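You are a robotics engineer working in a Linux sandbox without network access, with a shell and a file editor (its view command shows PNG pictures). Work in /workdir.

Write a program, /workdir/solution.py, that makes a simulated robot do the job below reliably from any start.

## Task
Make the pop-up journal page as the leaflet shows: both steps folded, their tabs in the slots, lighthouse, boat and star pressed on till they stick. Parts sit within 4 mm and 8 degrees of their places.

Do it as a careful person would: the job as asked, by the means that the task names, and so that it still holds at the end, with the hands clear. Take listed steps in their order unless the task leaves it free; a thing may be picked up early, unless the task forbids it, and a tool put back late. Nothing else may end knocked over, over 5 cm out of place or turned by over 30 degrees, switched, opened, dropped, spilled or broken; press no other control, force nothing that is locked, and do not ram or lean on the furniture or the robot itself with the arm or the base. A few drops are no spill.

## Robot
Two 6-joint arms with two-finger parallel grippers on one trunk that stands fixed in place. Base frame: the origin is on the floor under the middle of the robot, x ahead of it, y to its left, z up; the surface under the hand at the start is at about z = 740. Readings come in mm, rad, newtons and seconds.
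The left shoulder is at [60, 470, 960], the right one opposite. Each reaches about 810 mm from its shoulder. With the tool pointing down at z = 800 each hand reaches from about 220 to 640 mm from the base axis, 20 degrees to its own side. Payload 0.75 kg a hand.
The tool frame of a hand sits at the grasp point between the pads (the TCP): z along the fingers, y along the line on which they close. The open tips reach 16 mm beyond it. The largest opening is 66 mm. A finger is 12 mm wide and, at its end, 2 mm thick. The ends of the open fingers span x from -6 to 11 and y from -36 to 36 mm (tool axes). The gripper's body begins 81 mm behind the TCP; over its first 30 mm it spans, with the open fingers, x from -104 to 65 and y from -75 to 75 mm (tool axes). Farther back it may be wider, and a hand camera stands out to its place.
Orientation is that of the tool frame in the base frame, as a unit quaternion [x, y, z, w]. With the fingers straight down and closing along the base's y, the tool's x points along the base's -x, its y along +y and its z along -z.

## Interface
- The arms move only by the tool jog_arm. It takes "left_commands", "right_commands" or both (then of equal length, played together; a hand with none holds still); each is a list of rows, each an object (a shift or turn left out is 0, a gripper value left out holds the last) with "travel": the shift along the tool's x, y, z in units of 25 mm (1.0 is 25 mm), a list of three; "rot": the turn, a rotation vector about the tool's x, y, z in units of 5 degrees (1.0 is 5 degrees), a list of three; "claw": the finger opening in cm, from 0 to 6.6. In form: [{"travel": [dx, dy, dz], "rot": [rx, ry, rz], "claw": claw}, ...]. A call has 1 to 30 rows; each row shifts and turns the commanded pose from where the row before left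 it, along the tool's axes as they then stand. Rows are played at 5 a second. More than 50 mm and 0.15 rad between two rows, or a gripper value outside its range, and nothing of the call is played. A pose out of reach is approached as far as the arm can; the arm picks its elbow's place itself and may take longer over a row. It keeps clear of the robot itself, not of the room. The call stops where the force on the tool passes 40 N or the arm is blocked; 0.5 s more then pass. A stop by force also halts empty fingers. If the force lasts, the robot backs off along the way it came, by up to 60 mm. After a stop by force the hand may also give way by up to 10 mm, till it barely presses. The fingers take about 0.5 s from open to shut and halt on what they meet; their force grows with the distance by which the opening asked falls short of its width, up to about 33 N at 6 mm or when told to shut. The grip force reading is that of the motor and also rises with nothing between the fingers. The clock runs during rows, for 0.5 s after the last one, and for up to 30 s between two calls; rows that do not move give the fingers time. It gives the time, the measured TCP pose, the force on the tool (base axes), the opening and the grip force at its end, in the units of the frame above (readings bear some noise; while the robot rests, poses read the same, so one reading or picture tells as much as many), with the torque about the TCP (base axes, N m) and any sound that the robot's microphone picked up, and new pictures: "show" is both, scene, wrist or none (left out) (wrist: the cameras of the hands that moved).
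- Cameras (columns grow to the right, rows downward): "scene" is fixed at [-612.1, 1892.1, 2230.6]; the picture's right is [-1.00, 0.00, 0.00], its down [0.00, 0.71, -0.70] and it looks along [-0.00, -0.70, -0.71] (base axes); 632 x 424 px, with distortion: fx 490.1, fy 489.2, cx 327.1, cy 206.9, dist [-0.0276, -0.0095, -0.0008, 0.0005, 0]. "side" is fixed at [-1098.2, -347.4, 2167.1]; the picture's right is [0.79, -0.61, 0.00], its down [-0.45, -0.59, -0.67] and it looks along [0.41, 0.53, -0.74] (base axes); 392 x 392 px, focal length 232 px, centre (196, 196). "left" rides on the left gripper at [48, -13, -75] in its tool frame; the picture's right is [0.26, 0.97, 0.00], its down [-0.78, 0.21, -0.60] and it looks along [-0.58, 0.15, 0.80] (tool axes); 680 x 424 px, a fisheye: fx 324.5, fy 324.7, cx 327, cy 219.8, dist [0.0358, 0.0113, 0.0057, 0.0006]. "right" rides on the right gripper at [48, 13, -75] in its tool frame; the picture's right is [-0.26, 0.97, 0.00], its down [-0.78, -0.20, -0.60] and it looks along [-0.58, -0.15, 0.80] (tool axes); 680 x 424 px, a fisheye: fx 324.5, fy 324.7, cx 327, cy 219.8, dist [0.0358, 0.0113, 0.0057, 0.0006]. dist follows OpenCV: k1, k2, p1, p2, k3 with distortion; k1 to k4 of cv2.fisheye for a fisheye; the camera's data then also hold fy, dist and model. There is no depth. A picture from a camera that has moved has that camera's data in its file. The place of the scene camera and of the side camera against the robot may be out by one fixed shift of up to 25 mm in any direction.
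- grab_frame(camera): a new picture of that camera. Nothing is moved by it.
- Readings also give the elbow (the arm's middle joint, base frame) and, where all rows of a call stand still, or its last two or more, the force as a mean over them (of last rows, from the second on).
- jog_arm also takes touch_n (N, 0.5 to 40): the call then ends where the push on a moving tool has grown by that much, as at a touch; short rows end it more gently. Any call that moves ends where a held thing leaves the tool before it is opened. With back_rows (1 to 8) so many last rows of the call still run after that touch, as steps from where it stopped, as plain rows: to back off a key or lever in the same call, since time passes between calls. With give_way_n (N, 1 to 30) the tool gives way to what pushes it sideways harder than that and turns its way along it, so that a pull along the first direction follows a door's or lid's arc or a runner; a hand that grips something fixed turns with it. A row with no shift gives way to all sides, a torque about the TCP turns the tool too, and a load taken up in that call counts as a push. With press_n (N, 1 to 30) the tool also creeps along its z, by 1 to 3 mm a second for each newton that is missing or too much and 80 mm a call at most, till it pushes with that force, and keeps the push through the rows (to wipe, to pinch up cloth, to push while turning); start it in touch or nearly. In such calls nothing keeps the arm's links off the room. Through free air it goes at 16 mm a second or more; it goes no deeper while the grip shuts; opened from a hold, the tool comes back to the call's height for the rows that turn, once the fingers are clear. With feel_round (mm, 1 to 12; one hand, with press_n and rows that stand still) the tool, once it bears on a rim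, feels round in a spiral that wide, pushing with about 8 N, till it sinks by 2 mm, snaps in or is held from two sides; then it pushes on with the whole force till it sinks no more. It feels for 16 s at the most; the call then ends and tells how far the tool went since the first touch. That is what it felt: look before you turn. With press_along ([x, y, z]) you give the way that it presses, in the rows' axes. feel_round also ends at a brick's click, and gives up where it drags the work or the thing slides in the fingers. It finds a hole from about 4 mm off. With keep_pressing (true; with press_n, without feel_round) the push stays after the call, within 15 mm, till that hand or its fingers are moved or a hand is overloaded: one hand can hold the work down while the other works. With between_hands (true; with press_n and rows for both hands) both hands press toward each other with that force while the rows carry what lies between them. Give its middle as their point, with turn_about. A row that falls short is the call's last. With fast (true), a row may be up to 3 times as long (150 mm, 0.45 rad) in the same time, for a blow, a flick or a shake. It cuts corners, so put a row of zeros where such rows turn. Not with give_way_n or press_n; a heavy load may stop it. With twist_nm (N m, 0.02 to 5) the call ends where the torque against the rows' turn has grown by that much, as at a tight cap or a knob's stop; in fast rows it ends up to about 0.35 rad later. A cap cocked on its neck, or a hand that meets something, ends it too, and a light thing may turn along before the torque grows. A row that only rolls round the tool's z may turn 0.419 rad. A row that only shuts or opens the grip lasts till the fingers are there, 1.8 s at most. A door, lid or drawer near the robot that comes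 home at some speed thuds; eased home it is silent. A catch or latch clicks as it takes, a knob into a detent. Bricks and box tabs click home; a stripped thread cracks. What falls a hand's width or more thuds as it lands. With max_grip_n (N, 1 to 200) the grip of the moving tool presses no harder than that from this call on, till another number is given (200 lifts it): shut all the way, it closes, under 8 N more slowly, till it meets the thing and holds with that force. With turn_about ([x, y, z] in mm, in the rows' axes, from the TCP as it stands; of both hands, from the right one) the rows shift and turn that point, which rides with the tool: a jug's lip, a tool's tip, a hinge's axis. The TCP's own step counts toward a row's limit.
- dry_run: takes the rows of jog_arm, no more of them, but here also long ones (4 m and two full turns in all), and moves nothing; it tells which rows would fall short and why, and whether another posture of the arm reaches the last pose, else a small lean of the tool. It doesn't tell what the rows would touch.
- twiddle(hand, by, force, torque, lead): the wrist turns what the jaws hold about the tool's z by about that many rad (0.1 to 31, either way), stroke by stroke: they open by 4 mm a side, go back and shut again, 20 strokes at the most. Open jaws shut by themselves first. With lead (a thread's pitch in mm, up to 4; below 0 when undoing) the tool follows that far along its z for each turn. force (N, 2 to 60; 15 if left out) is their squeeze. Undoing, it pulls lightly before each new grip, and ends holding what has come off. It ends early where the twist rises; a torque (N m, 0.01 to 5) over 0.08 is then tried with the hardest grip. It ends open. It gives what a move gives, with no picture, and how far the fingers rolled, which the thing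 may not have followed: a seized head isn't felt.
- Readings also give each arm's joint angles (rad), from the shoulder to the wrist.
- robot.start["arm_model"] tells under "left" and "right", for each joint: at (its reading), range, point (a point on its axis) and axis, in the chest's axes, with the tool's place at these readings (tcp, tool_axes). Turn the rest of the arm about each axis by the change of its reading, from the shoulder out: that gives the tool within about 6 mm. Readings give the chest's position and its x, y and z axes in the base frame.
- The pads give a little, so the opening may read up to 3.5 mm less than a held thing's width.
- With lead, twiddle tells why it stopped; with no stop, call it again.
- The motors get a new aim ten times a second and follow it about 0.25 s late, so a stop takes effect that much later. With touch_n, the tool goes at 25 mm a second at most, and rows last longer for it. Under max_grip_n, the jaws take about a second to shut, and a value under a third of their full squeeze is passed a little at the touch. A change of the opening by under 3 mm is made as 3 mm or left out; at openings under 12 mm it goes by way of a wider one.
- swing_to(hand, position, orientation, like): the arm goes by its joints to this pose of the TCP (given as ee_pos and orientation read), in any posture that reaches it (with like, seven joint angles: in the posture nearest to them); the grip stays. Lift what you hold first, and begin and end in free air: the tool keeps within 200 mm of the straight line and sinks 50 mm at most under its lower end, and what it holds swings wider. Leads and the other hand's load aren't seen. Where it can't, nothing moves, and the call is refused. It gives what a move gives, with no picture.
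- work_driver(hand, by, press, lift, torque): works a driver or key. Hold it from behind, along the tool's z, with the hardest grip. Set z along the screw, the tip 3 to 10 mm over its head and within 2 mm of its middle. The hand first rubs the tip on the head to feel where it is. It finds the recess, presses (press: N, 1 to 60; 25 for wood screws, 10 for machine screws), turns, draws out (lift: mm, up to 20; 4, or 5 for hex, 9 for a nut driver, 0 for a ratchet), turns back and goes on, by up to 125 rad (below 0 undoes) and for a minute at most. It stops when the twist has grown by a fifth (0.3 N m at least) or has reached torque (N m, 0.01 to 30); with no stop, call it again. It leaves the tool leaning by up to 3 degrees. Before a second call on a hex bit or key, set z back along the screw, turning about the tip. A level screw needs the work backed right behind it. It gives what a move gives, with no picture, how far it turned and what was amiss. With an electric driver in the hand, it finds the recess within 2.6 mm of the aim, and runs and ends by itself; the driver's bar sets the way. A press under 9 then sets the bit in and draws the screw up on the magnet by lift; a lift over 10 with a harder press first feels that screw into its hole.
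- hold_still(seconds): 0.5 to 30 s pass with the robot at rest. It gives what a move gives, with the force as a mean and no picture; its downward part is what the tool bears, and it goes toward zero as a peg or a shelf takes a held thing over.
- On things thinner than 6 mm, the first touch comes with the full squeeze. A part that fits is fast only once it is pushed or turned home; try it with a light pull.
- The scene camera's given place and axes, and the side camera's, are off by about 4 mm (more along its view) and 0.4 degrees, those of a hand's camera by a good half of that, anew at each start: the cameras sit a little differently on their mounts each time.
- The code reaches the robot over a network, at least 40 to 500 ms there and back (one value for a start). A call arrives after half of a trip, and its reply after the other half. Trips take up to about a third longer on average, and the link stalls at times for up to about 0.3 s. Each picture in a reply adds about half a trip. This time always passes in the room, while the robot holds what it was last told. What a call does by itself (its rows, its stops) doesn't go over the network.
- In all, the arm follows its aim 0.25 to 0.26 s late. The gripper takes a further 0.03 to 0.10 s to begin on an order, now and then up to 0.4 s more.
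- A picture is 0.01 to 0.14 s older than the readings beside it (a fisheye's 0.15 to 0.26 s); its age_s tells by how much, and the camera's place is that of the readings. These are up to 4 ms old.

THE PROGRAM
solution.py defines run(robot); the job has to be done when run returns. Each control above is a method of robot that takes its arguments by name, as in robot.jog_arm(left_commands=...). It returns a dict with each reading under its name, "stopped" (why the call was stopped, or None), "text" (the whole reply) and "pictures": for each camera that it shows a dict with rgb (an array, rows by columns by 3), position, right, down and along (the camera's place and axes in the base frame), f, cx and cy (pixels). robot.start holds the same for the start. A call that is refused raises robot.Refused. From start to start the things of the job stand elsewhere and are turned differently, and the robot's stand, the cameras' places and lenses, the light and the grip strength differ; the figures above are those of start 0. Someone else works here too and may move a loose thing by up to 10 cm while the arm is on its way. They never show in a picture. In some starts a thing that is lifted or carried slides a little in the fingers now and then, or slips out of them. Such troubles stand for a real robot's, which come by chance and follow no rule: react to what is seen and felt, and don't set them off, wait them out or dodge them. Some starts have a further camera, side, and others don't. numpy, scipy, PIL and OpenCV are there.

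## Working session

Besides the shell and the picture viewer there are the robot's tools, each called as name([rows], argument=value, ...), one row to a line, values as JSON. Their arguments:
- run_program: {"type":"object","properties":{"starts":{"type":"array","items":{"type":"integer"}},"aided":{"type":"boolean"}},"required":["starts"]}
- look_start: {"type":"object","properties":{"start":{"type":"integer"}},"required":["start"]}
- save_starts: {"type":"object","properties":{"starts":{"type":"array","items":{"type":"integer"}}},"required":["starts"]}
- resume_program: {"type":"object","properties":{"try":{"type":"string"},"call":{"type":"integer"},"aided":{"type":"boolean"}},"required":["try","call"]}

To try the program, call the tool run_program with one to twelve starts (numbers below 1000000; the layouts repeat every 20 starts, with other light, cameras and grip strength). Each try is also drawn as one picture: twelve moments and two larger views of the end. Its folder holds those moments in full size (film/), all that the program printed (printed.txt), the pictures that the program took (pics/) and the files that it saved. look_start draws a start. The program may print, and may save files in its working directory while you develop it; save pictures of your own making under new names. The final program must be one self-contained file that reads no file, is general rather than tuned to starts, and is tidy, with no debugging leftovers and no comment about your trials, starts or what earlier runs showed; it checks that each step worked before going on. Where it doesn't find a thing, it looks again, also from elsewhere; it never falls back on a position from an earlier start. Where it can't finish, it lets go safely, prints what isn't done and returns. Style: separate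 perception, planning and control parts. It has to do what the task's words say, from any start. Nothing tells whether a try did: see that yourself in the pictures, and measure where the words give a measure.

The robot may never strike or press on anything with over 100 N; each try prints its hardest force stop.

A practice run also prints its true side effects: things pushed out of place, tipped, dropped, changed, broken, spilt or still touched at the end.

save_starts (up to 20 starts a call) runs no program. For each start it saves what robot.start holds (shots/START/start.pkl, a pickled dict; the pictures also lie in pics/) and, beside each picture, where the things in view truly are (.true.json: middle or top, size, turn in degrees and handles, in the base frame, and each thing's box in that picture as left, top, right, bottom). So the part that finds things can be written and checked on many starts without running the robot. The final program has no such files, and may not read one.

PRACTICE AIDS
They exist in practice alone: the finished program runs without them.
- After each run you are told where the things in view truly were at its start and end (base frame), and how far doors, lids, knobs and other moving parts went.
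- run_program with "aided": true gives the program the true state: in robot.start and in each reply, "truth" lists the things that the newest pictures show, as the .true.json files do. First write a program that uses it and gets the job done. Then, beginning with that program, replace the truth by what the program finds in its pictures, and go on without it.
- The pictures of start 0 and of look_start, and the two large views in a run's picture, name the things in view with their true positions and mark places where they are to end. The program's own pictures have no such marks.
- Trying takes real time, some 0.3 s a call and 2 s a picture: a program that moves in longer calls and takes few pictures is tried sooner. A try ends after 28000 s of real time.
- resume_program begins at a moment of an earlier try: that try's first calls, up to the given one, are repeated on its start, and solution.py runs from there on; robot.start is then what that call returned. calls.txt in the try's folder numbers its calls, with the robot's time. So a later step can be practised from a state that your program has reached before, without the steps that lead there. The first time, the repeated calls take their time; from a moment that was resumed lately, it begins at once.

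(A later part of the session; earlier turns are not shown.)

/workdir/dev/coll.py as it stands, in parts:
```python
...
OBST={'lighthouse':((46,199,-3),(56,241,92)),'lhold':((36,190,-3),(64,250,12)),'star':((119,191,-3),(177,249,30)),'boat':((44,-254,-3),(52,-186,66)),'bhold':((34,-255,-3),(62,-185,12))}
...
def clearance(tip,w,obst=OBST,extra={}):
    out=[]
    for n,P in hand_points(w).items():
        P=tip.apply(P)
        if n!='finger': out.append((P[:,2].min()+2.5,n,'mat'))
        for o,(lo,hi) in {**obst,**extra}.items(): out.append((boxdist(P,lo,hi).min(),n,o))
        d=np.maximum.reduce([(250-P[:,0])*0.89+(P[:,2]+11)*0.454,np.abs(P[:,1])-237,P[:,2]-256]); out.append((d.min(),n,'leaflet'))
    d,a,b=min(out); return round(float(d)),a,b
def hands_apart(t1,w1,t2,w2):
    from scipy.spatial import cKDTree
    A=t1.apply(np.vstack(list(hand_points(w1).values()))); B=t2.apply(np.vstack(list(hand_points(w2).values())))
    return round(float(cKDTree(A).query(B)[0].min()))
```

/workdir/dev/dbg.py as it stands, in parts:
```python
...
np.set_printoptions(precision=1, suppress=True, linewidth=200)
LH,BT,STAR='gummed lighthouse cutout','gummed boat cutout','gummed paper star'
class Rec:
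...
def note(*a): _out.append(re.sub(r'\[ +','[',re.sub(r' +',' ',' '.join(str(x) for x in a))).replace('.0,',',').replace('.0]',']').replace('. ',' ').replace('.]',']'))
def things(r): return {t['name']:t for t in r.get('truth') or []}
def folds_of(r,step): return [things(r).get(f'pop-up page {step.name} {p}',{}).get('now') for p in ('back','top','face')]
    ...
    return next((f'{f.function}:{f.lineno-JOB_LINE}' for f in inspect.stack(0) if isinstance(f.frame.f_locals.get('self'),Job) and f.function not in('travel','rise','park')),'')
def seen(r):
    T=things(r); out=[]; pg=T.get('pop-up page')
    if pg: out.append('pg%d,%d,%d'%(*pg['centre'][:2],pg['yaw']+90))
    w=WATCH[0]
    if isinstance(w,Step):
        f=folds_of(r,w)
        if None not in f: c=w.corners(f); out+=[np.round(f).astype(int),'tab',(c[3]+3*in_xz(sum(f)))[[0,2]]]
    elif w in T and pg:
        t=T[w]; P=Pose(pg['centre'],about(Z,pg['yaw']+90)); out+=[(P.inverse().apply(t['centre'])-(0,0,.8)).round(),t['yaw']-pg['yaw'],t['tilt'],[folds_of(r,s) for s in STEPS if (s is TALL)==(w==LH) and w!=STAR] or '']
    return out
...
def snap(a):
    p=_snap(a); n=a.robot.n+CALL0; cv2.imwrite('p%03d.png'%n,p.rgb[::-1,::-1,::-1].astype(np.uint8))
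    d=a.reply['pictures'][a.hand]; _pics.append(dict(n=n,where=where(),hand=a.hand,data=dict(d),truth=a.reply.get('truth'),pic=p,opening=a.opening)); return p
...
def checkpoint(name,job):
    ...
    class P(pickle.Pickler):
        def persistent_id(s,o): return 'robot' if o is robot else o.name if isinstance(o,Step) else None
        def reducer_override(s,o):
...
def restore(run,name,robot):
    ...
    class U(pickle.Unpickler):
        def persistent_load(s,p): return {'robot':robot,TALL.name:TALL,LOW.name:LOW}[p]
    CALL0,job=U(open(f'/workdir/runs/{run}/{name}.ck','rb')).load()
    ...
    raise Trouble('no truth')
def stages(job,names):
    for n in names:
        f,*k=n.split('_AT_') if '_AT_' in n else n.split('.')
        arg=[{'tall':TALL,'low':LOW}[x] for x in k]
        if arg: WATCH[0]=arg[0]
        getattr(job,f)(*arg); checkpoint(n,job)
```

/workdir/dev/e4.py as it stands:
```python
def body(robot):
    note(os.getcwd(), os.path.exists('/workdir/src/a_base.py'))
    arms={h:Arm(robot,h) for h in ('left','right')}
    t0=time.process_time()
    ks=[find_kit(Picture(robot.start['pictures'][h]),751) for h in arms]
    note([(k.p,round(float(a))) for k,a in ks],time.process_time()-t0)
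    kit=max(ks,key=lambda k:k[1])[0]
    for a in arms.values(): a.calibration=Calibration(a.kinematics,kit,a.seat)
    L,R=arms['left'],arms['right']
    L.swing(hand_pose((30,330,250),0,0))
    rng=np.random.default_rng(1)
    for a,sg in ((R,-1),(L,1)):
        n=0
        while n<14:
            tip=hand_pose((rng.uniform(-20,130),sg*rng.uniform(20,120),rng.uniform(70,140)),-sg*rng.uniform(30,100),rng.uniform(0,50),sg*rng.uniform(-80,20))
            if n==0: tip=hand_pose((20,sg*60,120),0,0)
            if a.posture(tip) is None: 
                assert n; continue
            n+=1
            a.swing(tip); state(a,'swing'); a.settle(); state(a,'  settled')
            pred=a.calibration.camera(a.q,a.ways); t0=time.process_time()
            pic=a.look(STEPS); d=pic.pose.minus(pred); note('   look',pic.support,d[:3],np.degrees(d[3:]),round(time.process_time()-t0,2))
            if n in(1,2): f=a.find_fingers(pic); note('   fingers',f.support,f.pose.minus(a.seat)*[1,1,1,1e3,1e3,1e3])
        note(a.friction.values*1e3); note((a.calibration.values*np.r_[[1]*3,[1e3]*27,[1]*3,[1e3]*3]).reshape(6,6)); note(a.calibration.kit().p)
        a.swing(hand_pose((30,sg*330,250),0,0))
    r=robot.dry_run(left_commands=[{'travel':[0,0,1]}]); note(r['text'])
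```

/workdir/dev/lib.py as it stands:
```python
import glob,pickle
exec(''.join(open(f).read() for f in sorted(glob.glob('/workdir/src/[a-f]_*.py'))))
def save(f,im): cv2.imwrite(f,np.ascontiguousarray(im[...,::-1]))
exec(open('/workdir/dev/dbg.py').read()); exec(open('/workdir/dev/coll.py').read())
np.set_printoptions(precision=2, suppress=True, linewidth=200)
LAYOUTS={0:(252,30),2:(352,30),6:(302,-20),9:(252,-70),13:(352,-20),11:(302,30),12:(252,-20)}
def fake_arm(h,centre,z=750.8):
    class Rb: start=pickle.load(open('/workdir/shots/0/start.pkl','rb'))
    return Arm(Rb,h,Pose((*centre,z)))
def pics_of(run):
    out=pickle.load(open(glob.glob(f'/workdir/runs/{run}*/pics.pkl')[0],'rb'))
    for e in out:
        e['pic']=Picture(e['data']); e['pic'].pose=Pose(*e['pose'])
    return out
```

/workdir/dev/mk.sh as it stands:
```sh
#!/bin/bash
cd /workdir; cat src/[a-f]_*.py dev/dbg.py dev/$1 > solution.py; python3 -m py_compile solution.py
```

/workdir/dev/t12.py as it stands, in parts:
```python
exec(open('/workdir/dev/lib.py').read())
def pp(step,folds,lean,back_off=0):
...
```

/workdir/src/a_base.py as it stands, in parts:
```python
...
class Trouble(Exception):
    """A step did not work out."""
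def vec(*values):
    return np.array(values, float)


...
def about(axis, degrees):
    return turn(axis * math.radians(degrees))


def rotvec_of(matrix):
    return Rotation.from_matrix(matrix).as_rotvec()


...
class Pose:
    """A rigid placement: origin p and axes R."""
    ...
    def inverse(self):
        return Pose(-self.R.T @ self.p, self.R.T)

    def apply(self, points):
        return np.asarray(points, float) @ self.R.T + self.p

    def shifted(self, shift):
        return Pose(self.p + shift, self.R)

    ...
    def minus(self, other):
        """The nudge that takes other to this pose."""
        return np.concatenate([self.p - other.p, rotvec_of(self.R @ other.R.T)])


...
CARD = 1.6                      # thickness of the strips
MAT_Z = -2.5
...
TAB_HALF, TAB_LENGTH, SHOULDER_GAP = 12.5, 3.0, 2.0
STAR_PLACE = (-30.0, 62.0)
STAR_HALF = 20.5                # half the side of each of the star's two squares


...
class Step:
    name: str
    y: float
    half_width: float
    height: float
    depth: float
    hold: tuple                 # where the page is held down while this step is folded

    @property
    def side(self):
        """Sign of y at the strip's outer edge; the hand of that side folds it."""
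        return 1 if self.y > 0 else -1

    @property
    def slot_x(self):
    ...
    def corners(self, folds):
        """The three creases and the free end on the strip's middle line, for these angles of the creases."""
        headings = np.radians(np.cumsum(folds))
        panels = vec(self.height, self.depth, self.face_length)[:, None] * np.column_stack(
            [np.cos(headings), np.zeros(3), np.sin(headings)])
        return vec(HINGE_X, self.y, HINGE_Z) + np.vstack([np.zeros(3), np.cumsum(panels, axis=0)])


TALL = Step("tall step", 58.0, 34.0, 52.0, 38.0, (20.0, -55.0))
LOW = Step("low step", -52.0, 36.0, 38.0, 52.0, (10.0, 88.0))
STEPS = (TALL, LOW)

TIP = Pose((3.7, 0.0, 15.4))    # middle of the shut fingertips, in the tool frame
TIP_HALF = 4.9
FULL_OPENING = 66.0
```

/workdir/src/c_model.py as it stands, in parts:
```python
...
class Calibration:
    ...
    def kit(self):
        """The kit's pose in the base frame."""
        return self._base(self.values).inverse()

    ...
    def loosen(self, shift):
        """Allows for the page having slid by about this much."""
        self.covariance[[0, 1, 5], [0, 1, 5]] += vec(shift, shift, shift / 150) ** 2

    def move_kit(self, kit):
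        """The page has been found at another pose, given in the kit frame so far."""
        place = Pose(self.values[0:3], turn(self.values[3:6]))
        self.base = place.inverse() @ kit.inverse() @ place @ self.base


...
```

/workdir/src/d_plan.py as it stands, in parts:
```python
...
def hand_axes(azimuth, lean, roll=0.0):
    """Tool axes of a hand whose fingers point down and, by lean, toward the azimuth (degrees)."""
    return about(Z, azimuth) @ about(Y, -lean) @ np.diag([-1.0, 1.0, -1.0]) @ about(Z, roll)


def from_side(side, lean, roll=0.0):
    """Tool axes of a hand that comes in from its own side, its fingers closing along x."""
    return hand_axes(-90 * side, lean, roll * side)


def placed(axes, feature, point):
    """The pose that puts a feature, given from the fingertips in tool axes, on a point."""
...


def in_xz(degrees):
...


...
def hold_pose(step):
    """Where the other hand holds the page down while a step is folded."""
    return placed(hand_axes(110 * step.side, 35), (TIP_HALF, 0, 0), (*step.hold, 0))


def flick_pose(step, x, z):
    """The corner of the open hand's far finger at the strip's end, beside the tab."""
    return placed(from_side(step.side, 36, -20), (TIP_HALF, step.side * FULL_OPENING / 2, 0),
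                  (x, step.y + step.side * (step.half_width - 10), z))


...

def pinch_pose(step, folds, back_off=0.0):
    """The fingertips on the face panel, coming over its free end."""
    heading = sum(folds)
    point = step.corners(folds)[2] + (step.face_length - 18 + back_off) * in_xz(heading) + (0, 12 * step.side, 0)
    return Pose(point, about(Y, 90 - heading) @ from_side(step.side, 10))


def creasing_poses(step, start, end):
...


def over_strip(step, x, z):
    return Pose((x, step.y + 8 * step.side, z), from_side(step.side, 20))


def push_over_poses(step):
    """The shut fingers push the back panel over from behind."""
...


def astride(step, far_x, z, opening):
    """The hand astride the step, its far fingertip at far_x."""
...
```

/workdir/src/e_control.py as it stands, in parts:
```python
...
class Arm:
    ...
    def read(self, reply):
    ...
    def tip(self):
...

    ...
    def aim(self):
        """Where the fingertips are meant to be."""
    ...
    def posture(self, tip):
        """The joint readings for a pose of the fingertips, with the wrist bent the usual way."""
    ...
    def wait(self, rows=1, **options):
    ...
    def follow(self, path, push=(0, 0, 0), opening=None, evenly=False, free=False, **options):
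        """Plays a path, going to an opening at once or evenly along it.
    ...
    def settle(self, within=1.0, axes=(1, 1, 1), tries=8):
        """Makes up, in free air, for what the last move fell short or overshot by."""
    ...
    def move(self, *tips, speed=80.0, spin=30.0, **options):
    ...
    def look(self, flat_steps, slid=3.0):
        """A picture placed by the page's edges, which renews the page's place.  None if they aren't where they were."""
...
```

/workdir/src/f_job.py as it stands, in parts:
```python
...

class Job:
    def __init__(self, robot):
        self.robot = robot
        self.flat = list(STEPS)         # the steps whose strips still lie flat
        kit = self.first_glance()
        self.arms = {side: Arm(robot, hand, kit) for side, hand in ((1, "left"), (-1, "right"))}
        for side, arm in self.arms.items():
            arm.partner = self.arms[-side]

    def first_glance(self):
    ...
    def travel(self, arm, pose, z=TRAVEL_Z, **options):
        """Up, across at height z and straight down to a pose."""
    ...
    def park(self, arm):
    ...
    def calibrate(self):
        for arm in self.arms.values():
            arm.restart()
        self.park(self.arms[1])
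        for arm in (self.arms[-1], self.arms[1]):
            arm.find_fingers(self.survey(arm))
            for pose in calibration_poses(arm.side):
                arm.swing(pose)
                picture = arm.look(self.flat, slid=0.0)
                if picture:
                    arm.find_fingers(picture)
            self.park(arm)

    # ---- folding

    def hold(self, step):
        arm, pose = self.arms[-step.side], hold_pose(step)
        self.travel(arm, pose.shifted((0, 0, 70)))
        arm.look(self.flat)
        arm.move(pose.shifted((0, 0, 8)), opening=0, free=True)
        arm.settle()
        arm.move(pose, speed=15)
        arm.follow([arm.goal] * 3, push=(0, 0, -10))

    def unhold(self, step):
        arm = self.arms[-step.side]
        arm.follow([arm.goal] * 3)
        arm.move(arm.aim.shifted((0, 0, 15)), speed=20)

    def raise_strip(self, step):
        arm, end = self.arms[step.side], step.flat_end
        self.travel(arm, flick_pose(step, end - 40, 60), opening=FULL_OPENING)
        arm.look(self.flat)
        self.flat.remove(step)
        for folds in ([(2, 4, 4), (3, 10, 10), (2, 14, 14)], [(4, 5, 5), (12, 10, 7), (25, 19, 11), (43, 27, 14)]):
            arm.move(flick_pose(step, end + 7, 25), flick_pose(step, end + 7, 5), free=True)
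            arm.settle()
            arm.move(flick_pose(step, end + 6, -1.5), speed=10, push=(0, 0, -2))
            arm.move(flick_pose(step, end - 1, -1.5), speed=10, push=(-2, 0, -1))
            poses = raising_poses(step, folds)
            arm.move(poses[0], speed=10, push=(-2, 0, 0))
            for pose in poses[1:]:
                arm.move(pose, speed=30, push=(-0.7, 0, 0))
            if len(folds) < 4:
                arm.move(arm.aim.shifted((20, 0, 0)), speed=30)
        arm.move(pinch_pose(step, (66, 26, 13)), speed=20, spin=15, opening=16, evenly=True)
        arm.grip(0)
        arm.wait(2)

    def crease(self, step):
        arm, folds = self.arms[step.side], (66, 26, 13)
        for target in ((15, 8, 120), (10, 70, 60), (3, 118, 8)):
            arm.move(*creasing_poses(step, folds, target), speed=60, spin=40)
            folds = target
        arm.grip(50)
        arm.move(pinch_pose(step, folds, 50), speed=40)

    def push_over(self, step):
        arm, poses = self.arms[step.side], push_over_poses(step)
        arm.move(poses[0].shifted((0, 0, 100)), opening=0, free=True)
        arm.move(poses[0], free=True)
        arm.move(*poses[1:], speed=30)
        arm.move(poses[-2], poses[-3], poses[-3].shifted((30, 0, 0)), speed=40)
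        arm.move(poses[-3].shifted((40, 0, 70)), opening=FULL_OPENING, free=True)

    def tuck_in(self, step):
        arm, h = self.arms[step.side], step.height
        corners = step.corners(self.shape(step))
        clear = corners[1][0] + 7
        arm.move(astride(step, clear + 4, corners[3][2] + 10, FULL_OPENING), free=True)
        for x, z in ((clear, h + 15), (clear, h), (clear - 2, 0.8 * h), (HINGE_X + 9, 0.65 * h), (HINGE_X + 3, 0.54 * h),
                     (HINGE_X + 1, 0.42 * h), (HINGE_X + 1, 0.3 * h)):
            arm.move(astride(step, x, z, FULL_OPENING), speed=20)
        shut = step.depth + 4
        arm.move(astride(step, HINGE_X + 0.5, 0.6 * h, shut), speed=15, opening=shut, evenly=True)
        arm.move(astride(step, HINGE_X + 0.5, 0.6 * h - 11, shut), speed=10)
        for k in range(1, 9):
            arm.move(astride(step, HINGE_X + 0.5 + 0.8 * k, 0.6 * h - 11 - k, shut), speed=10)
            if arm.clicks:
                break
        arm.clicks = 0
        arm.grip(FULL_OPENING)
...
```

```bash
cd /workdir && python3 - <<'EOF'
p='src/a_base.py'; s=open(p).read()
s=s.replace('''STEPS = (TALL, LOW)
''','''STEPS = (TALL, LOW)


@dataclass(frozen=True)
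class Part:
    """A gummed part.  A cutout's origin is the middle of its foot, the star's is its centre."""
    name: str
    home: tuple                 # where it waits on the board
    place: tuple                # where it belongs on the page
    step: Step = None
    grip_z: float = 0.0         # how high above its foot a cutout is taken


LIGHTHOUSE = Part("lighthouse", (50.0, 220.0, -2.0), (TALL.slot_x - CARD, TALL.y, 0.0), TALL, 72.0)
BOAT = Part("boat", (48.0, -220.0, -2.0), (LOW.slot_x - CARD, LOW.y, 0.0), LOW, 57.0)
STAR = Part("star", (148.0, 220.0, 28.3), (-30.0, 62.0, 0.6))
STAR_POINT = 29.0               # from the star's centre to its points
''')
s=s.replace('''STAR_PLACE = (-30.0, 62.0)
STAR_HALF = 20.5                # half the side of each of the star's two squares
''','')
open(p,'w').write(s)

p='src/d_plan.py'; s=open(p).read()
a=s.index("def flick_pose"); b=s.index("def pinch_pose")
s=s[:a]+'''def flick_pose(step, x, z, tilt=10.0):
    """The corner of the open hand's far finger at the strip's end, beside the tab."""
    return placed(from_side(step.side, 36, -tilt), (TIP_HALF, step.side * FULL_OPENING / 2, 0),
                  (x, step.y + step.side * (step.half_width - 10), z))


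def lifting_poses(step, touch, shapes):
    """The far finger, which touches the flat strip's end at this point, drags the end up through these shapes."""
    ends = [touch + step.corners(folds)[3] - step.corners((0, 0, 0))[3] for folds in shapes]
    return [flick_pose(step, x, z, 10 + 0.25 * sum(folds)) for (x, _, z), folds in zip(ends, shapes)]


def raising_poses(step, shapes):
    """The far finger, from under the strip, leads it through these shapes."""
    points = [step.corners(folds)[3] - 9 * in_xz(sum(folds)) for folds in shapes]
    return [flick_pose(step, x, z, 20) for x, _, z in points]


'''+s[b:]
s+='''

def step_view(step):
    return Pose((50, step.y + 75 * step.side, 85), from_side(step.side, 25))


def part_view(part, at):
    """A view of a part that waits at this pose."""
    return at @ Pose((-65, 0, 105), hand_axes(0, 0))


def cutout_grip(part):
    """The fingertips in a cutout's frame."""
    return Pose((0, 0, part.grip_z), from_side(part.step.side, 10))


def cutout_landing(part, gap, z):
    """A cutout in front of its place, leaning a little away from the step."""
    return Pose(vec(*part.place) + (-gap, 0, z), about(Y, -3))


def at_cutout(part, near_x, z, opening):
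    """The hand astride a cutout and its step, its near fingertip at near_x."""
    return Pose((near_x + opening / 2, part.step.y, z), from_side(part.step.side, 10))


def star_axes(pitch):
    """Tool axes of a hand that comes from the left, pitched down this far, one finger over the other."""
    return hand_axes(-90, 90 - pitch, -90)


def in_yz(degrees):
    return vec(0, math.cos(math.radians(degrees)), math.sin(math.radians(degrees)))


def star_grip(back_off=0.0):
    """The fingertips round the star's left point, in its frame."""
    return placed(star_axes(32), (0, 2, -9), (0, STAR_POINT + 0.5 + back_off, 0))


def star_tipped(degrees):
    """The fingertips as they tip the star up over its block's far edge, in its frame at rest."""
    return placed(star_axes(32), (0, 0, -9), (STAR_POINT + 0.5) * Y + 46 * (in_yz(degrees) - Y))


def star_heel(pitch, opening, y, z=0.0):
    """The lower fingertip on the page, y from the middle of the star's place."""
    return placed(star_axes(pitch), (0, opening / 2, 0), vec(*STAR.place) + (0, y, z))


def star_presses():
    return [Pose(vec(*STAR.place) + (x, y, 0.6), hand_axes(0, 0)) for x, y in ((0, 0), (0, 14), (-12, 0), (0, -14), (7, 0))]
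'''
open(p,'w').write(s)

p='src/f_job.py'; s=open(p).read()
a=s.index("    # ---- folding"); b=s.index("    def crease")
s=s[:a]+'''    # ---- folding

    def hold(self, step):
        arm, pose = self.arms[-step.side], hold_pose(step)
        self.travel(arm, pose.shifted((0, 0, 70)), opening=FULL_OPENING)
        arm.look(self.flat)
        arm.move(pose.shifted((0, 0, 8)), opening=0, free=True)
        arm.settle(2.0)
        arm.move(pose, speed=15)
        arm.follow([arm.goal] * 3, push=(0, 0, -HOLD_FORCE))

    def draw_page(self, holder, least_x):
        """The hand that holds the page slides it away from the robot's body, if it lies nearer than this."""
        short = least_x - holder.partner.calibration.kit().p[0]
        if short > 2:
            start = holder.tip.p
            holder.move(holder.tip.shifted((short, 0, holder.aim.p[2] - start[2])), speed=15, push=(3, 0, -10))
            holder.follow([holder.goal] * 3, push=(0, 0, -HOLD_FORCE))
            slid = Pose((holder.tip.p - start) * (1, 1, 0))
            for arm in self.arms.values():
                arm.calibration.move_kit(slid)
                arm.calibration.loosen(4.0)

    def unhold(self, step):
        arm = self.arms[-step.side]
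        arm.follow([arm.goal] * 3)
        arm.move(arm.aim.shifted((0, 0, 15)), speed=20)

    def feel_for_end(self, step):
        """Slides the far finger along the mat toward the strip's end and tells where it comes to rest."""
        arm, end = self.arms[step.side], step.flat_end
        arm.move(flick_pose(step, end + 7, 35), flick_pose(step, end + 7, 4), free=True)
        arm.move(flick_pose(step, end + 6, MAT_Z), speed=10, push=(0, 0, -3))
        arm.move(flick_pose(step, end - 2, MAT_Z), speed=10, push=(-1.8, 0, -2))
        return arm.tip.apply((TIP_HALF, step.side * FULL_OPENING / 2, 0))

    def raise_strip(self, step):
        arm, view = self.arms[step.side], flick_pose(step, step.flat_end - 30, 70, 20)
        self.travel(arm, view, opening=FULL_OPENING)
        arm.look(self.flat)
        self.flat.remove(step)
        for _ in range(5):
            touch = self.feel_for_end(step)
            note('touch', touch - (step.flat_end, 0, 0))
            if touch[0] < step.flat_end - 5.5:
                break
            poses = lifting_poses(step, touch, [(0, 0, 0), (1, 1.5, 1.5), (2, 4, 4), (4, 8, 7), (7, 16, 14), (10, 24, 22)])
            arm.move(poses[0], push=(-1.8, 0, -1))
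            arm.move(poses[1], speed=10, push=(-1.8, 0, 0))
            arm.move(*poses[2:4], speed=12, push=(-1.8, 0, 0))
            arm.move(*poses[4:], speed=20, push=(-1.5, 0, 0))
            arm.move(arm.aim.shifted((12, 0, 25)), view.shifted((30, 0, 20)), view, speed=40)
            arm.look(self.flat)
        arm.move(*raising_poses(step, [(4, 5, 5), (12, 10, 7), (25, 19, 11), (43, 27, 14)]), speed=30)
        arm.move(pinch_pose(step, (66, 26, 13)), speed=20, spin=15, opening=16, evenly=True)
        arm.grip(0)
        arm.wait(2)
        if arm.opening < 0.3:
            raise Trouble("the strip has slipped away")

'''+s[b:]
s=s.replace('''class Job:
''','''HOLD_FORCE = 18.0
STAR_LEAST_X = 286.0            # nearer to the robot's body than this, the page's star place is out of reach


class Job:
''')
s=s.replace('''            self.park(arm)

''','''            arm.home = arm.calibration.kit()
            self.park(arm)

''',1)
s+='''
    def fold(self, step):
        self.hold(step)
        self.raise_strip(step)
        self.crease(step)
        self.push_over(step)
        self.tuck_in(step)

    # ---- the parts

    def find(self, arm, part):
        expected = arm.calibration.kit().inverse() @ arm.home @ Pose(part.home)
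        self.travel(arm, part_view(part, expected), opening=FULL_OPENING)
        return self.see_part(arm, part, expected)

    def take_cutout(self, part):
        arm = self.arms[part.step.side]
        grip = self.find(arm, part) @ cutout_grip(part)
        self.travel(arm, grip.shifted((0, 0, 35)), z=125, opening=36)
        arm.move(grip, speed=40, free=True)
        arm.settle()
        arm.grip(0, 20)
        arm.wait(5)
        arm.move(arm.aim.shifted((0, 0, 25)), speed=25)

    def stand_cutout(self, part):
        arm, grip = self.arms[part.step.side], cutout_grip(part)
        self.travel(arm, cutout_landing(part, 14, 60) @ grip, z=part.grip_z + 60)
        arm.look(self.flat)
        arm.move(cutout_landing(part, 14, 5) @ grip, speed=40, free=True)
        arm.settle()
        grip = self.see_held(arm, part, arm.tip @ grip.inverse()).inverse() @ arm.tip
        note('grip', grip.minus(cutout_grip(part)) * vec(1,1,1,57,57,57))
        arm.move(cutout_landing(part, 3, 2) @ grip, speed=20, free=True)
        arm.settle()
        stand = cutout_landing(part, 3, 0) @ grip
        arm.move(stand, speed=10, push=(0, 0, -1))
        arm.grip(12)
        arm.move(stand.shifted((0, 0, -3)), speed=10, push=(0, 0, -2))
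        arm.move(stand.shifted((0, 0, -7)), speed=10, push=(0, 0, -3))
        arm.move(stand.shifted((0, 0, -8)), speed=10)

    def press_cutout(self, part):
        arm, step = self.arms[part.step.side], part.step
        x, z, shut = part.place[0], arm.aim.p[2], step.depth + 10
        wide = min(FULL_OPENING, step.depth + 22)
        arm.move(at_cutout(part, x - 6, z, 12), speed=15)
        arm.move(at_cutout(part, x - 6, z, wide), speed=20, opening=wide, evenly=True)
        arm.move(at_cutout(part, x - 7, step.height / 2, wide), speed=20)
        arm.move(at_cutout(part, x - 5, step.height / 2, shut), speed=8, opening=shut, evenly=True)
        arm.grip(0, 18)
        arm.wait(18)
        arm.grip(wide)
        arm.move(arm.aim.shifted((0, 0, 90)), speed=30)

    def take_star(self):
        arm = self.arms[1]
        star = self.find(arm, STAR)
        self.travel(arm, star @ star_grip(25), z=130, opening=14)
        arm.settle()
        arm.move(star @ star_grip(), speed=20, free=True)
        arm.settle()
        arm.grip(0, 4)
        arm.wait(6)
        arm.move(*[star @ star_tipped(degrees) for degrees in (10, 20, 32)], speed=15)
        arm.grip(0, 15)
        arm.move(arm.aim.shifted((0, 0, 30)), speed=30)

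    def lay_star(self):
        arm, foot = self.arms[1], vec(*STAR.place) - STAR_POINT * Y

        def carried(degrees, opening=0.0):
            return placed(star_axes(43), (0, opening / 2, -8.6), foot + 2 * STAR_POINT * in_yz(degrees))

        hover = carried(48).shifted((0, 0, 12))
        arm.move(hover.shifted((20, 150, 55)), hover.shifted((0, 0, 25)), hover, free=True)
        arm.settle()
        self.travel(arm.partner, Pose((-15, -50, 115), from_side(-1, 15)), opening=FULL_OPENING)
        arm.partner.look(self.flat)
        arm.look(self.flat)
        star = self.see_held(arm, STAR, None)
        note('star', star.p, np.degrees(rotvec_of(star.R)), 'foot off', star.apply(-STAR_POINT * Y) - foot)
        self.park(arm.partner)
        arm.move(carried(45), carried(40), speed=15)
        arm.move(carried(38, 12), speed=30, opening=12)
        arm.move(*[carried(degrees, 12) for degrees in (28, 18, 9)], speed=15)
        for pitch, opening in ((55, 20), (70, 28), (80, 32)):
            arm.move(star_heel(pitch, opening, 23 + (pitch - 43) / 8, 0.4), speed=20, spin=15, opening=opening)
        arm.move(star_heel(91, 32, 29, 0.4), speed=20, spin=15)
        arm.follow([arm.goal] * 3, push=(0, 0, -6))
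        arm.move(arm.aim.shifted((0, 6, 0)), speed=40, opening=44, push=(0, 0, -6))
        arm.move(arm.aim.shifted((0, 0, 30)), speed=20)

    def press_star(self):
        arm = self.arms[1]
        for pose in star_presses():
            arm.move(pose.shifted((0, 0, 8)), speed=40, opening=0, free=True)
            arm.move(pose, speed=15)
            arm.follow([arm.goal] * 2, push=(0, 0, -15))
            arm.wait(8, )
            arm.move(pose.shifted((0, 0, 8)), speed=20)
'''
open(p,'w').write(s)

p='dev/dbg.py'; s=open(p).read()
s=s.replace("LH,BT,STAR='gummed lighthouse cutout','gummed boat cutout','gummed paper star'","NAMES={'lighthouse':'gummed lighthouse cutout','boat':'gummed boat cutout','star':'gummed paper star'}")
a=s.index("    elif w in T and pg:"); b=s.index("    return out\n_play")
s=s[:a]+'''    elif isinstance(w,Part) and pg and NAMES[w.name] in T:
        t=T[NAMES[w.name]]; out+=[true_part(T,w).p,'yaw',t['yaw']-pg['yaw'],'tilt',t['tilt']]
        if w.step and None not in folds_of(r,w.step): out.append(np.round(folds_of(r,w.step)).astype(int))
'''+s[b:]
s=s.replace("def seen(r):",'''def true_part(T,part):
    pg=T['pop-up page']; t=T[NAMES[part.name]]; P=Pose(pg['centre'],about(Z,pg['yaw']+90))
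    c=P.inverse().apply(t['centre'])-(0,0,.8); R=about(Z,t['yaw']-pg['yaw'])
    if part is STAR: return Pose(c,R@about(X,t['tilt']))
    R=R@about(Y,90-t['tilt']); return Pose(c-R@Z*t['size'][1]/2,R)
def seen(r):''')
s=s.replace("o.name if isinstance(o,Step) else None","o.name if isinstance(o,(Step,Part)) else None").replace("{'robot':robot,TALL.name:TALL,LOW.name:LOW}[p]","{'robot':robot,**{o.name:o for o in(TALL,LOW,LIGHTHOUSE,BOAT,STAR)}}[p]")
a=s.index("def stages")
s=s[:a]+'''ARGS={'tall':TALL,'low':LOW,'lh':LIGHTHOUSE,'boat':BOAT}
def stages(job,names):
    for n in names:
        f,*k=n.split('.'); arg=[ARGS[x] for x in k]
        WATCH[0]=arg[0] if arg else STAR if 'star' in f else None
        (getattr(job,f) if hasattr(job,f) else lambda *a: globals()[f](job,*a))(*arg); checkpoint(n,job)
'''
open(p,'w').write(s)
EOF
cat > dev/stub.py <<'EOF'
Job.shape=true_shape
def see_part(job,arm,part,expected):
    arm.snap(); T=things(arm.reply)
    if 'pop-up page' not in T or NAMES[part.name] not in T: note('no truth'); return expected
    t=true_part(T,part); note('expected',expected.p,'true',t.p)
    return Pose(expected.p,expected.R)
def see_held(job,arm,part,expected):
    arm.snap(); T=things(arm.reply); t=true_part(T,part); note('expected',expected and expected.p,'true',t.p); return expected or t
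Job.see_part=see_part; Job.see_held=see_held
def view(job,step):
    a=job.arms[step.side]; job.travel(a,step_view(step),z=130); a.look(job.flat)
def room(job): job.draw_page(job.arms[1],STAR_LEAST_X)
def parkL(job): job.park(job.arms[1])
def parkR(job): job.park(job.arms[-1])
def last(job):
    for a in job.arms.values():
        job.travel(a,Pose((10,20*a.side,130),hand_axes(0,0)),opening=66); a.look(job.flat); job.park(a)
def fold_stages(s): return [f+'.'+s for f in('hold','raise_strip','crease','push_over','view','tuck_in','view')]
ALL=['calibrate']+fold_stages('tall')+['unhold.tall','parkR']+fold_stages('low')+['room','unhold.low','parkR','take_cutout.lh','stand_cutout.lh','press_cutout.lh','parkL','take_cutout.boat','stand_cutout.boat','press_cutout.boat','parkR','take_star','lay_star','press_star','parkL','last']
EOF
cat > dev/g1.py <<'EOF'
def body(robot):
    job=Job(robot)
    stages(job,ALL)
EOF
sed -i 's#dev/dbg.py dev/\$1#dev/dbg.py dev/stub.py dev/$1#' dev/mk.sh; dev/mk.sh g1.py
cat > dev/t13.py <<'EOF'
exec(open('/workdir/dev/lib.py').read())
TS={'tall':((31,24,0),(71,92,53))}; LS={'low':((17,-88,0),(71,-16,39))}; LH={'lh':((28.5,37,0),(31,79,94))}; BT={'boat':((14.5,-86,0),(17,-18,68))}
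print('hold low',clearance(hold_pose(LOW),0,OBST,TS),'hold tall',clearance(hold_pose(TALL),0))
for st in STEPS:
    H=hold_pose(st); ex=TS if st is LOW else {}
    for n,ps,w in (('flick',[flick_pose(st,st.flat_end+7,-2),flick_pose(st,st.flat_end-30,70,20),flick_pose(st,st.flat_end,90,20)],66),('raise',raising_poses(st,[(25,19,11),(43,27,14)]),66),
        ('crease',creasing_poses(st,(66,26,13),(15,8,120))+creasing_poses(st,(15,8,120),(3,118,8))+[pinch_pose(st,(3,118,8),50)],10),('over',push_over_poses(st),0),('astride',[astride(st,71,.3*st.height,66),astride(st,71,8,st.depth+4)],66),('view',[step_view(st)],66)):
        print(st.name,n,min(clearance(p,w,OBST,ex) for p in ps),'apart',min(hands_apart(p,w,H,0) for p in ps),[k for k,c in LAYOUTS.items() if any(fake_arm('left' if st.side>0 else 'right',c).posture(p) is None for p in ps[::3]+ps[-1:])])
for part in (LIGHTHOUSE,BOAT,STAR):
    v=part_view(part,Pose(part.home)); print(part.name,clearance(v,66,OBST,{**TS,**LS}),[k for k,c in LAYOUTS.items() if fake_arm('right' if part is BOAT else 'left',c).posture(v) is None])
print('boat',[clearance(p,66,{},{**TS,**LH}) for p in(cutout_landing(BOAT,3,0)@cutout_grip(BOAT),at_cutout(BOAT,9,19,66))])
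E={**TS,**LS,**LH,**BT}
print('star',[clearance(p,w,{},E) for p,w in[(star_heel(91,32,29),32),(star_heel(70,28,26),28)]+[(p,0) for p in star_presses()]])
v=Pose((-15,-50,115),from_side(-1,15)); h=placed(star_axes(43),(0,0,-8.6),vec(-30,33,12)+58*in_yz(48)); print(clearance(v,66,{},E),hands_apart(v,66,h,0))
EOF
python3 dev/t13.py
```

```text
hold low (0, 'finger', 'tall') hold tall (22, 'cam', 'boat')
tall step flick (20, 'cam', 'star') apart 102 []
tall step raise (68, 'cam', 'lighthouse') apart 77 []
tall step crease (41, 'rail', 'mat') apart 1 []
tall step over (43, 'cam', 'lighthouse') apart 15 []
tall step astride (38, 'cam', 'lighthouse') apart 9 []
tall step view (44, 'cam', 'lighthouse') apart 115 []
low step flick (38, 'cam', 'mat') apart 127 []
low step raise (72, 'cam', 'boat') apart 106 []
low step crease (35, 'rail', 'mat') apart 16 []
low step over (43, 'cam', 'boat') apart 36 []
low step astride (38, 'cam', 'boat') apart 36 []
low step view (60, 'finger', 'boat') apart 137 []
lighthouse (58, 'finger', 'lighthouse') []
boat (67, 'finger', 'boat') []
star (48, 'finger', 'lighthouse') []
boat [(71, 'finger', 'tall'), (52, 'bracket', 'lh')]
star [(16, 'bracket', 'lh'), (18, 'rail', 'lh'), (16, 'rail', 'lh'), (16, 'rail', 'lh'), (17, 'bracket', 'lh'), (16, 'rail', 'lh'), (10, 'rail', 'lh')]
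(45, 'finger', 'boat') 95
```

```bash
cd /workdir && cat > dev/t14.py <<'EOF'
exec(open('/workdir/dev/lib.py').read())
TS={'tall':((31,24,0),(71,92,53))}
for st,hs in((TALL,[(20,-55),(20,-66),(12,-66),(12,-72),(20,-75)]),(LOW,[(10,88),(10,96),(6,92),(10,100),(6,96)])):
  for h in hs:
   for az,ln in((110,35),(110,42),(100,40)):
    H=placed(hand_axes(az*st.side,ln),(TIP_HALF,0,0),(*h,0))
    ps=[(p.shifted((0,4*st.side,0)),w) for p,w in [(p,10) for p in creasing_poses(st,(66,26,13),(15,8,120))[::2]+creasing_poses(st,(15,8,120),(3,118,8))[::3]+[pinch_pose(st,(3,118,8),50)]]]+[(push_over_poses(st)[-1],0),(astride(st,71,.3*st.height,66),66)]
    print(st.name,h,az,ln,clearance(H,0,OBST,TS if st is LOW else {}),[hands_apart(p,w,H,0) for p,w in ps])
EOF
python3 dev/t14.py
```

```text
tall step (20, -55) 110 35 (22, 'cam', 'boat') [38, 28, 19, 6, 1, 3, 4, 3, 2, 3, 35, 15, 9]
tall step (20, -55) 110 42 (16, 'cam', 'boat') [55, 46, 34, 20, 12, 13, 14, 12, 17, 20, 50, 29, 27]
tall step (20, -55) 100 40 (20, 'cam', 'boat') [52, 43, 31, 17, 11, 11, 13, 11, 13, 15, 43, 28, 26]
tall step (20, -66) 110 35 (12, 'cam', 'boat') [45, 37, 27, 15, 6, 6, 7, 4, 9, 13, 43, 24, 20]
tall step (20, -66) 110 42 (6, 'cam', 'boat') [63, 54, 42, 30, 23, 23, 24, 23, 27, 30, 57, 40, 38]
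tall step (20, -66) 100 40 (9, 'cam', 'boat') [60, 51, 39, 27, 22, 21, 23, 21, 24, 26, 50, 38, 36]
tall step (12, -66) 110 35 (15, 'cam', 'boat') [43, 35, 25, 13, 5, 8, 8, 6, 7, 10, 39, 25, 20]
tall step (12, -66) 110 42 (9, 'cam', 'boat') [61, 52, 40, 28, 22, 24, 25, 22, 24, 27, 54, 40, 38]
tall step (12, -66) 100 40 (10, 'cam', 'boat') [59, 50, 38, 25, 21, 22, 22, 20, 23, 24, 47, 38, 36]
tall step (12, -72) 110 35 (9, 'cam', 'boat') [47, 40, 29, 18, 10, 13, 13, 11, 12, 15, 44, 29, 26]
tall step (12, -72) 110 42 (3, 'cam', 'boat') [66, 56, 44, 33, 28, 30, 30, 28, 30, 32, 58, 45, 44]
tall step (12, -72) 100 40 (5, 'cam', 'boat') [64, 55, 43, 31, 26, 28, 28, 26, 28, 30, 51, 44, 42]
tall step (20, -75) 110 35 (4, 'cam', 'boat') [51, 44, 34, 21, 14, 14, 15, 13, 17, 21, 49, 32, 29]
tall step (20, -75) 110 42 (0, 'cam', 'boat') [70, 60, 48, 38, 32, 32, 33, 31, 34, 38, 64, 48, 47]
tall step (20, -75) 100 40 (0, 'cam', 'boat') [67, 58, 46, 35, 31, 30, 31, 30, 33, 35, 56, 47, 45]
low step (10, 88) 110 35 (0, 'finger', 'tall') [48, 41, 30, 20, 22, 25, 25, 21, 21, 27, 55, 36, 36]
low step (10, 88) 110 42 (-4, 'wrist', 'lighthouse') [65, 56, 45, 39, 40, 42, 42, 39, 40, 44, 70, 54, 54]
low step (10, 88) 100 40 (-1, 'wrist', 'lighthouse') [64, 55, 44, 37, 38, 40, 40, 37, 38, 41, 63, 52, 53]
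low step (10, 96) 110 35 (0, 'finger', 'tall') [55, 47, 37, 28, 30, 33, 33, 29, 29, 34, 61, 44, 44]
low step (10, 96) 110 42 (-4, 'wrist', 'lighthouse') [70, 61, 52, 46, 48, 50, 50, 47, 47, 51, 77, 62, 62]
low step (10, 96) 100 40 (-2, 'cam', 'lighthouse') [70, 61, 51, 45, 46, 48, 48, 45, 46, 49, 69, 60, 61]
low step (6, 92) 110 35 (3, 'finger', 'tall') [51, 43, 34, 24, 27, 29, 30, 26, 24, 29, 56, 40, 40]
low step (6, 92) 110 42 (-2, 'wrist', 'lighthouse') [67, 58, 48, 42, 44, 47, 47, 44, 43, 46, 72, 58, 58]
low step (6, 92) 100 40 (-1, 'cam', 'lighthouse') [66, 58, 47, 41, 42, 45, 45, 41, 42, 45, 64, 56, 57]
low step (10, 100) 110 35 (-1, 'cam', 'lighthouse') [58, 50, 40, 32, 34, 36, 36, 33, 33, 37, 64, 48, 48]
low step (10, 100) 110 42 (-4, 'wrist', 'lighthouse') [73, 64, 55, 50, 52, 54, 54, 51, 51, 55, 80, 66, 66]
low step (10, 100) 100 40 (-3, 'cam', 'lighthouse') [73, 64, 54, 49, 50, 52, 52, 49, 50, 53, 72, 64, 65]
low step (6, 96) 110 35 (3, 'cam', 'lighthouse') [54, 47, 37, 28, 31, 33, 33, 30, 28, 33, 59, 44, 44]
low step (6, 96) 110 42 (-2, 'cam', 'lighthouse') [70, 61, 51, 46, 48, 51, 51, 47, 47, 50, 76, 62, 62]
low step (6, 96) 100 40 (-4, 'cam', 'lighthouse') [69, 60, 50, 45, 46, 49, 49, 45, 45, 48, 67, 60, 60]
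```

```bash
cd /workdir && cat > dev/t14.py <<'EOF'
exec(open('/workdir/dev/lib.py').read())
TS={'tall':((31,24,0),(71,92,53))}
for st,hs in((LOW,[(0,78),(0,84),(0,90)]),):
  for h in hs:
   for az,ln in((110,35),(110,32),(105,35)):
    H=placed(hand_axes(az*st.side,ln),(TIP_HALF,0,0),(*h,0))
    ps=[(p.shifted((0,4*st.side,0)),w) for p,w in [(p,10) for p in creasing_poses(st,(66,26,13),(15,8,120))[::2]+creasing_poses(st,(15,8,120),(3,118,8))[::3]+[pinch_pose(st,(3,118,8),50)]]]+[(push_over_poses(st)[-1],0),(astride(st,71,.3*st.height,66),66)]
    print(st.name,h,az,ln,clearance(H,0,{},TS),clearance(H.shifted((9,0,0)),0),min(hands_apart(p,w,H,0) for p,w in ps))
EOF
python3 dev/t14.py
```

```text
low step (0, 78) 110 35 (2, 'finger', 'tall') (16, 'wrist', 'lighthouse') 10
low step (0, 78) 110 32 (1, 'finger', 'tall') (21, 'cam', 'lighthouse') 4
low step (0, 78) 105 35 (3, 'finger', 'tall') (15, 'wrist', 'lighthouse') 12
low step (0, 84) 110 35 (2, 'finger', 'tall') (10, 'wrist', 'lighthouse') 16
low step (0, 84) 110 32 (3, 'finger', 'tall') (15, 'cam', 'lighthouse') 9
low step (0, 84) 105 35 (3, 'finger', 'tall') (11, 'wrist', 'lighthouse') 17
low step (0, 90) 110 35 (6, 'finger', 'tall') (5, 'wrist', 'lighthouse') 22
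low step (0, 90) 110 32 (4, 'finger', 'tall') (10, 'cam', 'lighthouse') 14
low step (0, 90) 105 35 (8, 'finger', 'tall') (6, 'cam', 'lighthouse') 23
```

```bash
cd /workdir && python3 - <<'EOF'
p='src/a_base.py'; s=open(p).read()
s=s.replace("    hold: tuple                 # where the page is held down while this step is folded","    hold: tuple                 # x, y and lean of the hand that holds the page while this step is folded")
s=s.replace("(20.0, -55.0))","(18.0, -58.0, 40.0))").replace("(10.0, 88.0))","(-5.0, 85.0, 34.0))")
open(p,'w').write(s)
p='src/d_plan.py'; s=open(p).read()
s=s.replace('''    return placed(hand_axes(110 * step.side, 35), (TIP_HALF, 0, 0), (*step.hold, 0))''','''    x, y, lean = step.hold
    return placed(hand_axes(106 * step.side, lean), (TIP_HALF, 0, 0), (x, y, 0))''')
s=s.replace("(0, 12 * step.side, 0)","(0, 16 * step.side, 0)").replace("step.y + 8 * step.side, z), from_side(step.side, 20))","step.y + 10 * step.side, z), from_side(step.side, 20))")
open(p,'w').write(s)
p='dev/stub.py'; s=open(p).read()
s=s.replace("def parkL","def room1(job): job.draw_page(job.arms[-1],267)\ndef parkL").replace("['unhold.tall','parkR']","['room1','unhold.tall','parkR']")
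open(p,'w').write(s)
EOF
dev/mk.sh g1.py
cat > dev/v.sh <<'EOF'
#!/bin/bash
# compact view of notes: dev/v.sh RUNDIR_PREFIX [from-regex] [to-regex]
d=$(ls -d /workdir/runs/$1* | head -1)
sed -n "/${2:-#}/,/${3:-ZZZ}/p" $d/notes.txt | grep -v '^checkpoint\|page moved' | sed -E 's/ w ([0-9]+)\.[0-9]/ w\1/; s/raise_strip/raise/; s/_cutout//; s/feel_for_end/feel/' | cut -c1-150
EOF
chmod +x dev/v.sh
```

```text
(no output)
```

run_program(starts=[0], aided=true)

```text
start 0: the program ran to its end; ended at 178 s after 82 calls; force stops 0; side effects: popup page is still touched; picture: runs/035_start0/film.png
truly, at the start (base frame, mm): gummed lighthouse cutout middle [302.0, 250.0, 796.0], turned -90.0 degrees; gummed boat cutout middle [300.0, -190.0, 783.0], turned -90.0 degrees; gummed paper star middle [400.0, 250.0, 779.0], turned -90.0 degrees; pop-up page low step back middle [341.0, -22.0, 750.0], turned to 0.1 degrees (shut 90.0, open 0.0); pop-up page middle [252.0, 30.0, 750.0], turned -90.0 degrees; pop-up page low step top middle [386.0, -22.0, 750.0], turned to 0.0 degrees (shut 90.0, open 0.0); pop-up project board middle [330.0, 30.0, 759.0], turned -90.0 degrees; pop-up page tall step back middle [348.0, 88.0, 750.0], turned to 0.1 degrees (shut 90.0, open 0.0); pop-up page low step face middle [431.0, -22.0, 750.0], turned to 0.0 degrees (shut 90.0, open 0.0); pop-up page tall step top middle [393.0, 88.0, 750.0], turned to 0.0 degrees (shut 90.0, open 0.0); pop-up page tall step face middle [438.0, 88.0, 750.0], turned to 0.0 degrees (shut 90.0, open 0.0); cotton cloth middle [498.0, 569.0, 759.0], its own corners [[570.0, 681.0, 755.0], [473.0, 645.0, 741.0], [364.0, 637.0, 741.0], [544.0, 463.0, 741.0]], 31% lying open; pop-up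 leaflet middle [613.0, 28.0, 873.0], turned -90.0 degrees
truly, at the end (base frame, mm): gummed lighthouse cutout middle [304.0, 251.0, 796.0], turned -90.0 degrees; gummed boat cutout middle [301.0, -189.0, 783.0], turned -90.0 degrees; gummed paper star middle [401.0, 251.0, 779.0], turned -90.0 degrees; pop-up page middle [253.0, 32.0, 750.0], turned -89.0 degrees; pop-up page low step back middle [342.0, -19.0, 750.0], turned to 0.0 degrees (shut 90.0, open 0.0); pop-up project board middle [331.0, 31.0, 759.0], turned -90.0 degrees; pop-up page low step top middle [387.0, -18.0, 750.0], turned to 0.0 degrees (shut 90.0, open 0.0); pop-up page tall step back middle [348.0, 91.0, 752.0], turned to 4.4 degrees (shut 90.0, open 0.0); pop-up page tall step top middle [392.0, 92.0, 759.0], turned to 10.9 degrees (shut 90.0, open 0.0); pop-up page tall step face middle [435.0, 92.0, 771.0], turned to -0.0 degrees (shut 90.0, open 0.0); pop-up page low step face middle [432.0, -18.0, 750.0], turned to 0.0 degrees (shut 90.0, open 0.0); pop-up leaflet middle [613.0, 28.0, 873.0], turned -90.0 degrees
truly, parts that move: pop-up page low step back turns from 90 (shut) to 0 (open) degrees: 0.1 at the start, 0 to 0.1 on the way, 0 at the end; pop-up page low step top turns from 90 (shut) to 0 (open) degrees: 0 at the start, 0 to 0 on the way, 0 at the end; pop-up page tall step back turns from 90 (shut) to 0 (open) degrees: 0.1 at the start, -0 to 21.8 on the way, 4.4 at the end; pop-up page low step face turns from 90 (shut) to 0 (open) degrees: 0 at the start, 0 to 0 on the way, 0 at the end; pop-up page tall step top turns from 90 (shut) to 0 (open) degrees: 0 at the start, 0 to 38.5 on the way, 10.9 at the end; pop-up page tall step face turns from 90 (shut) to 0 (open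) degrees: 0 at the start, 0 to 11 on the way, -0 at the end
Trouble('the strip has slipped away')
```

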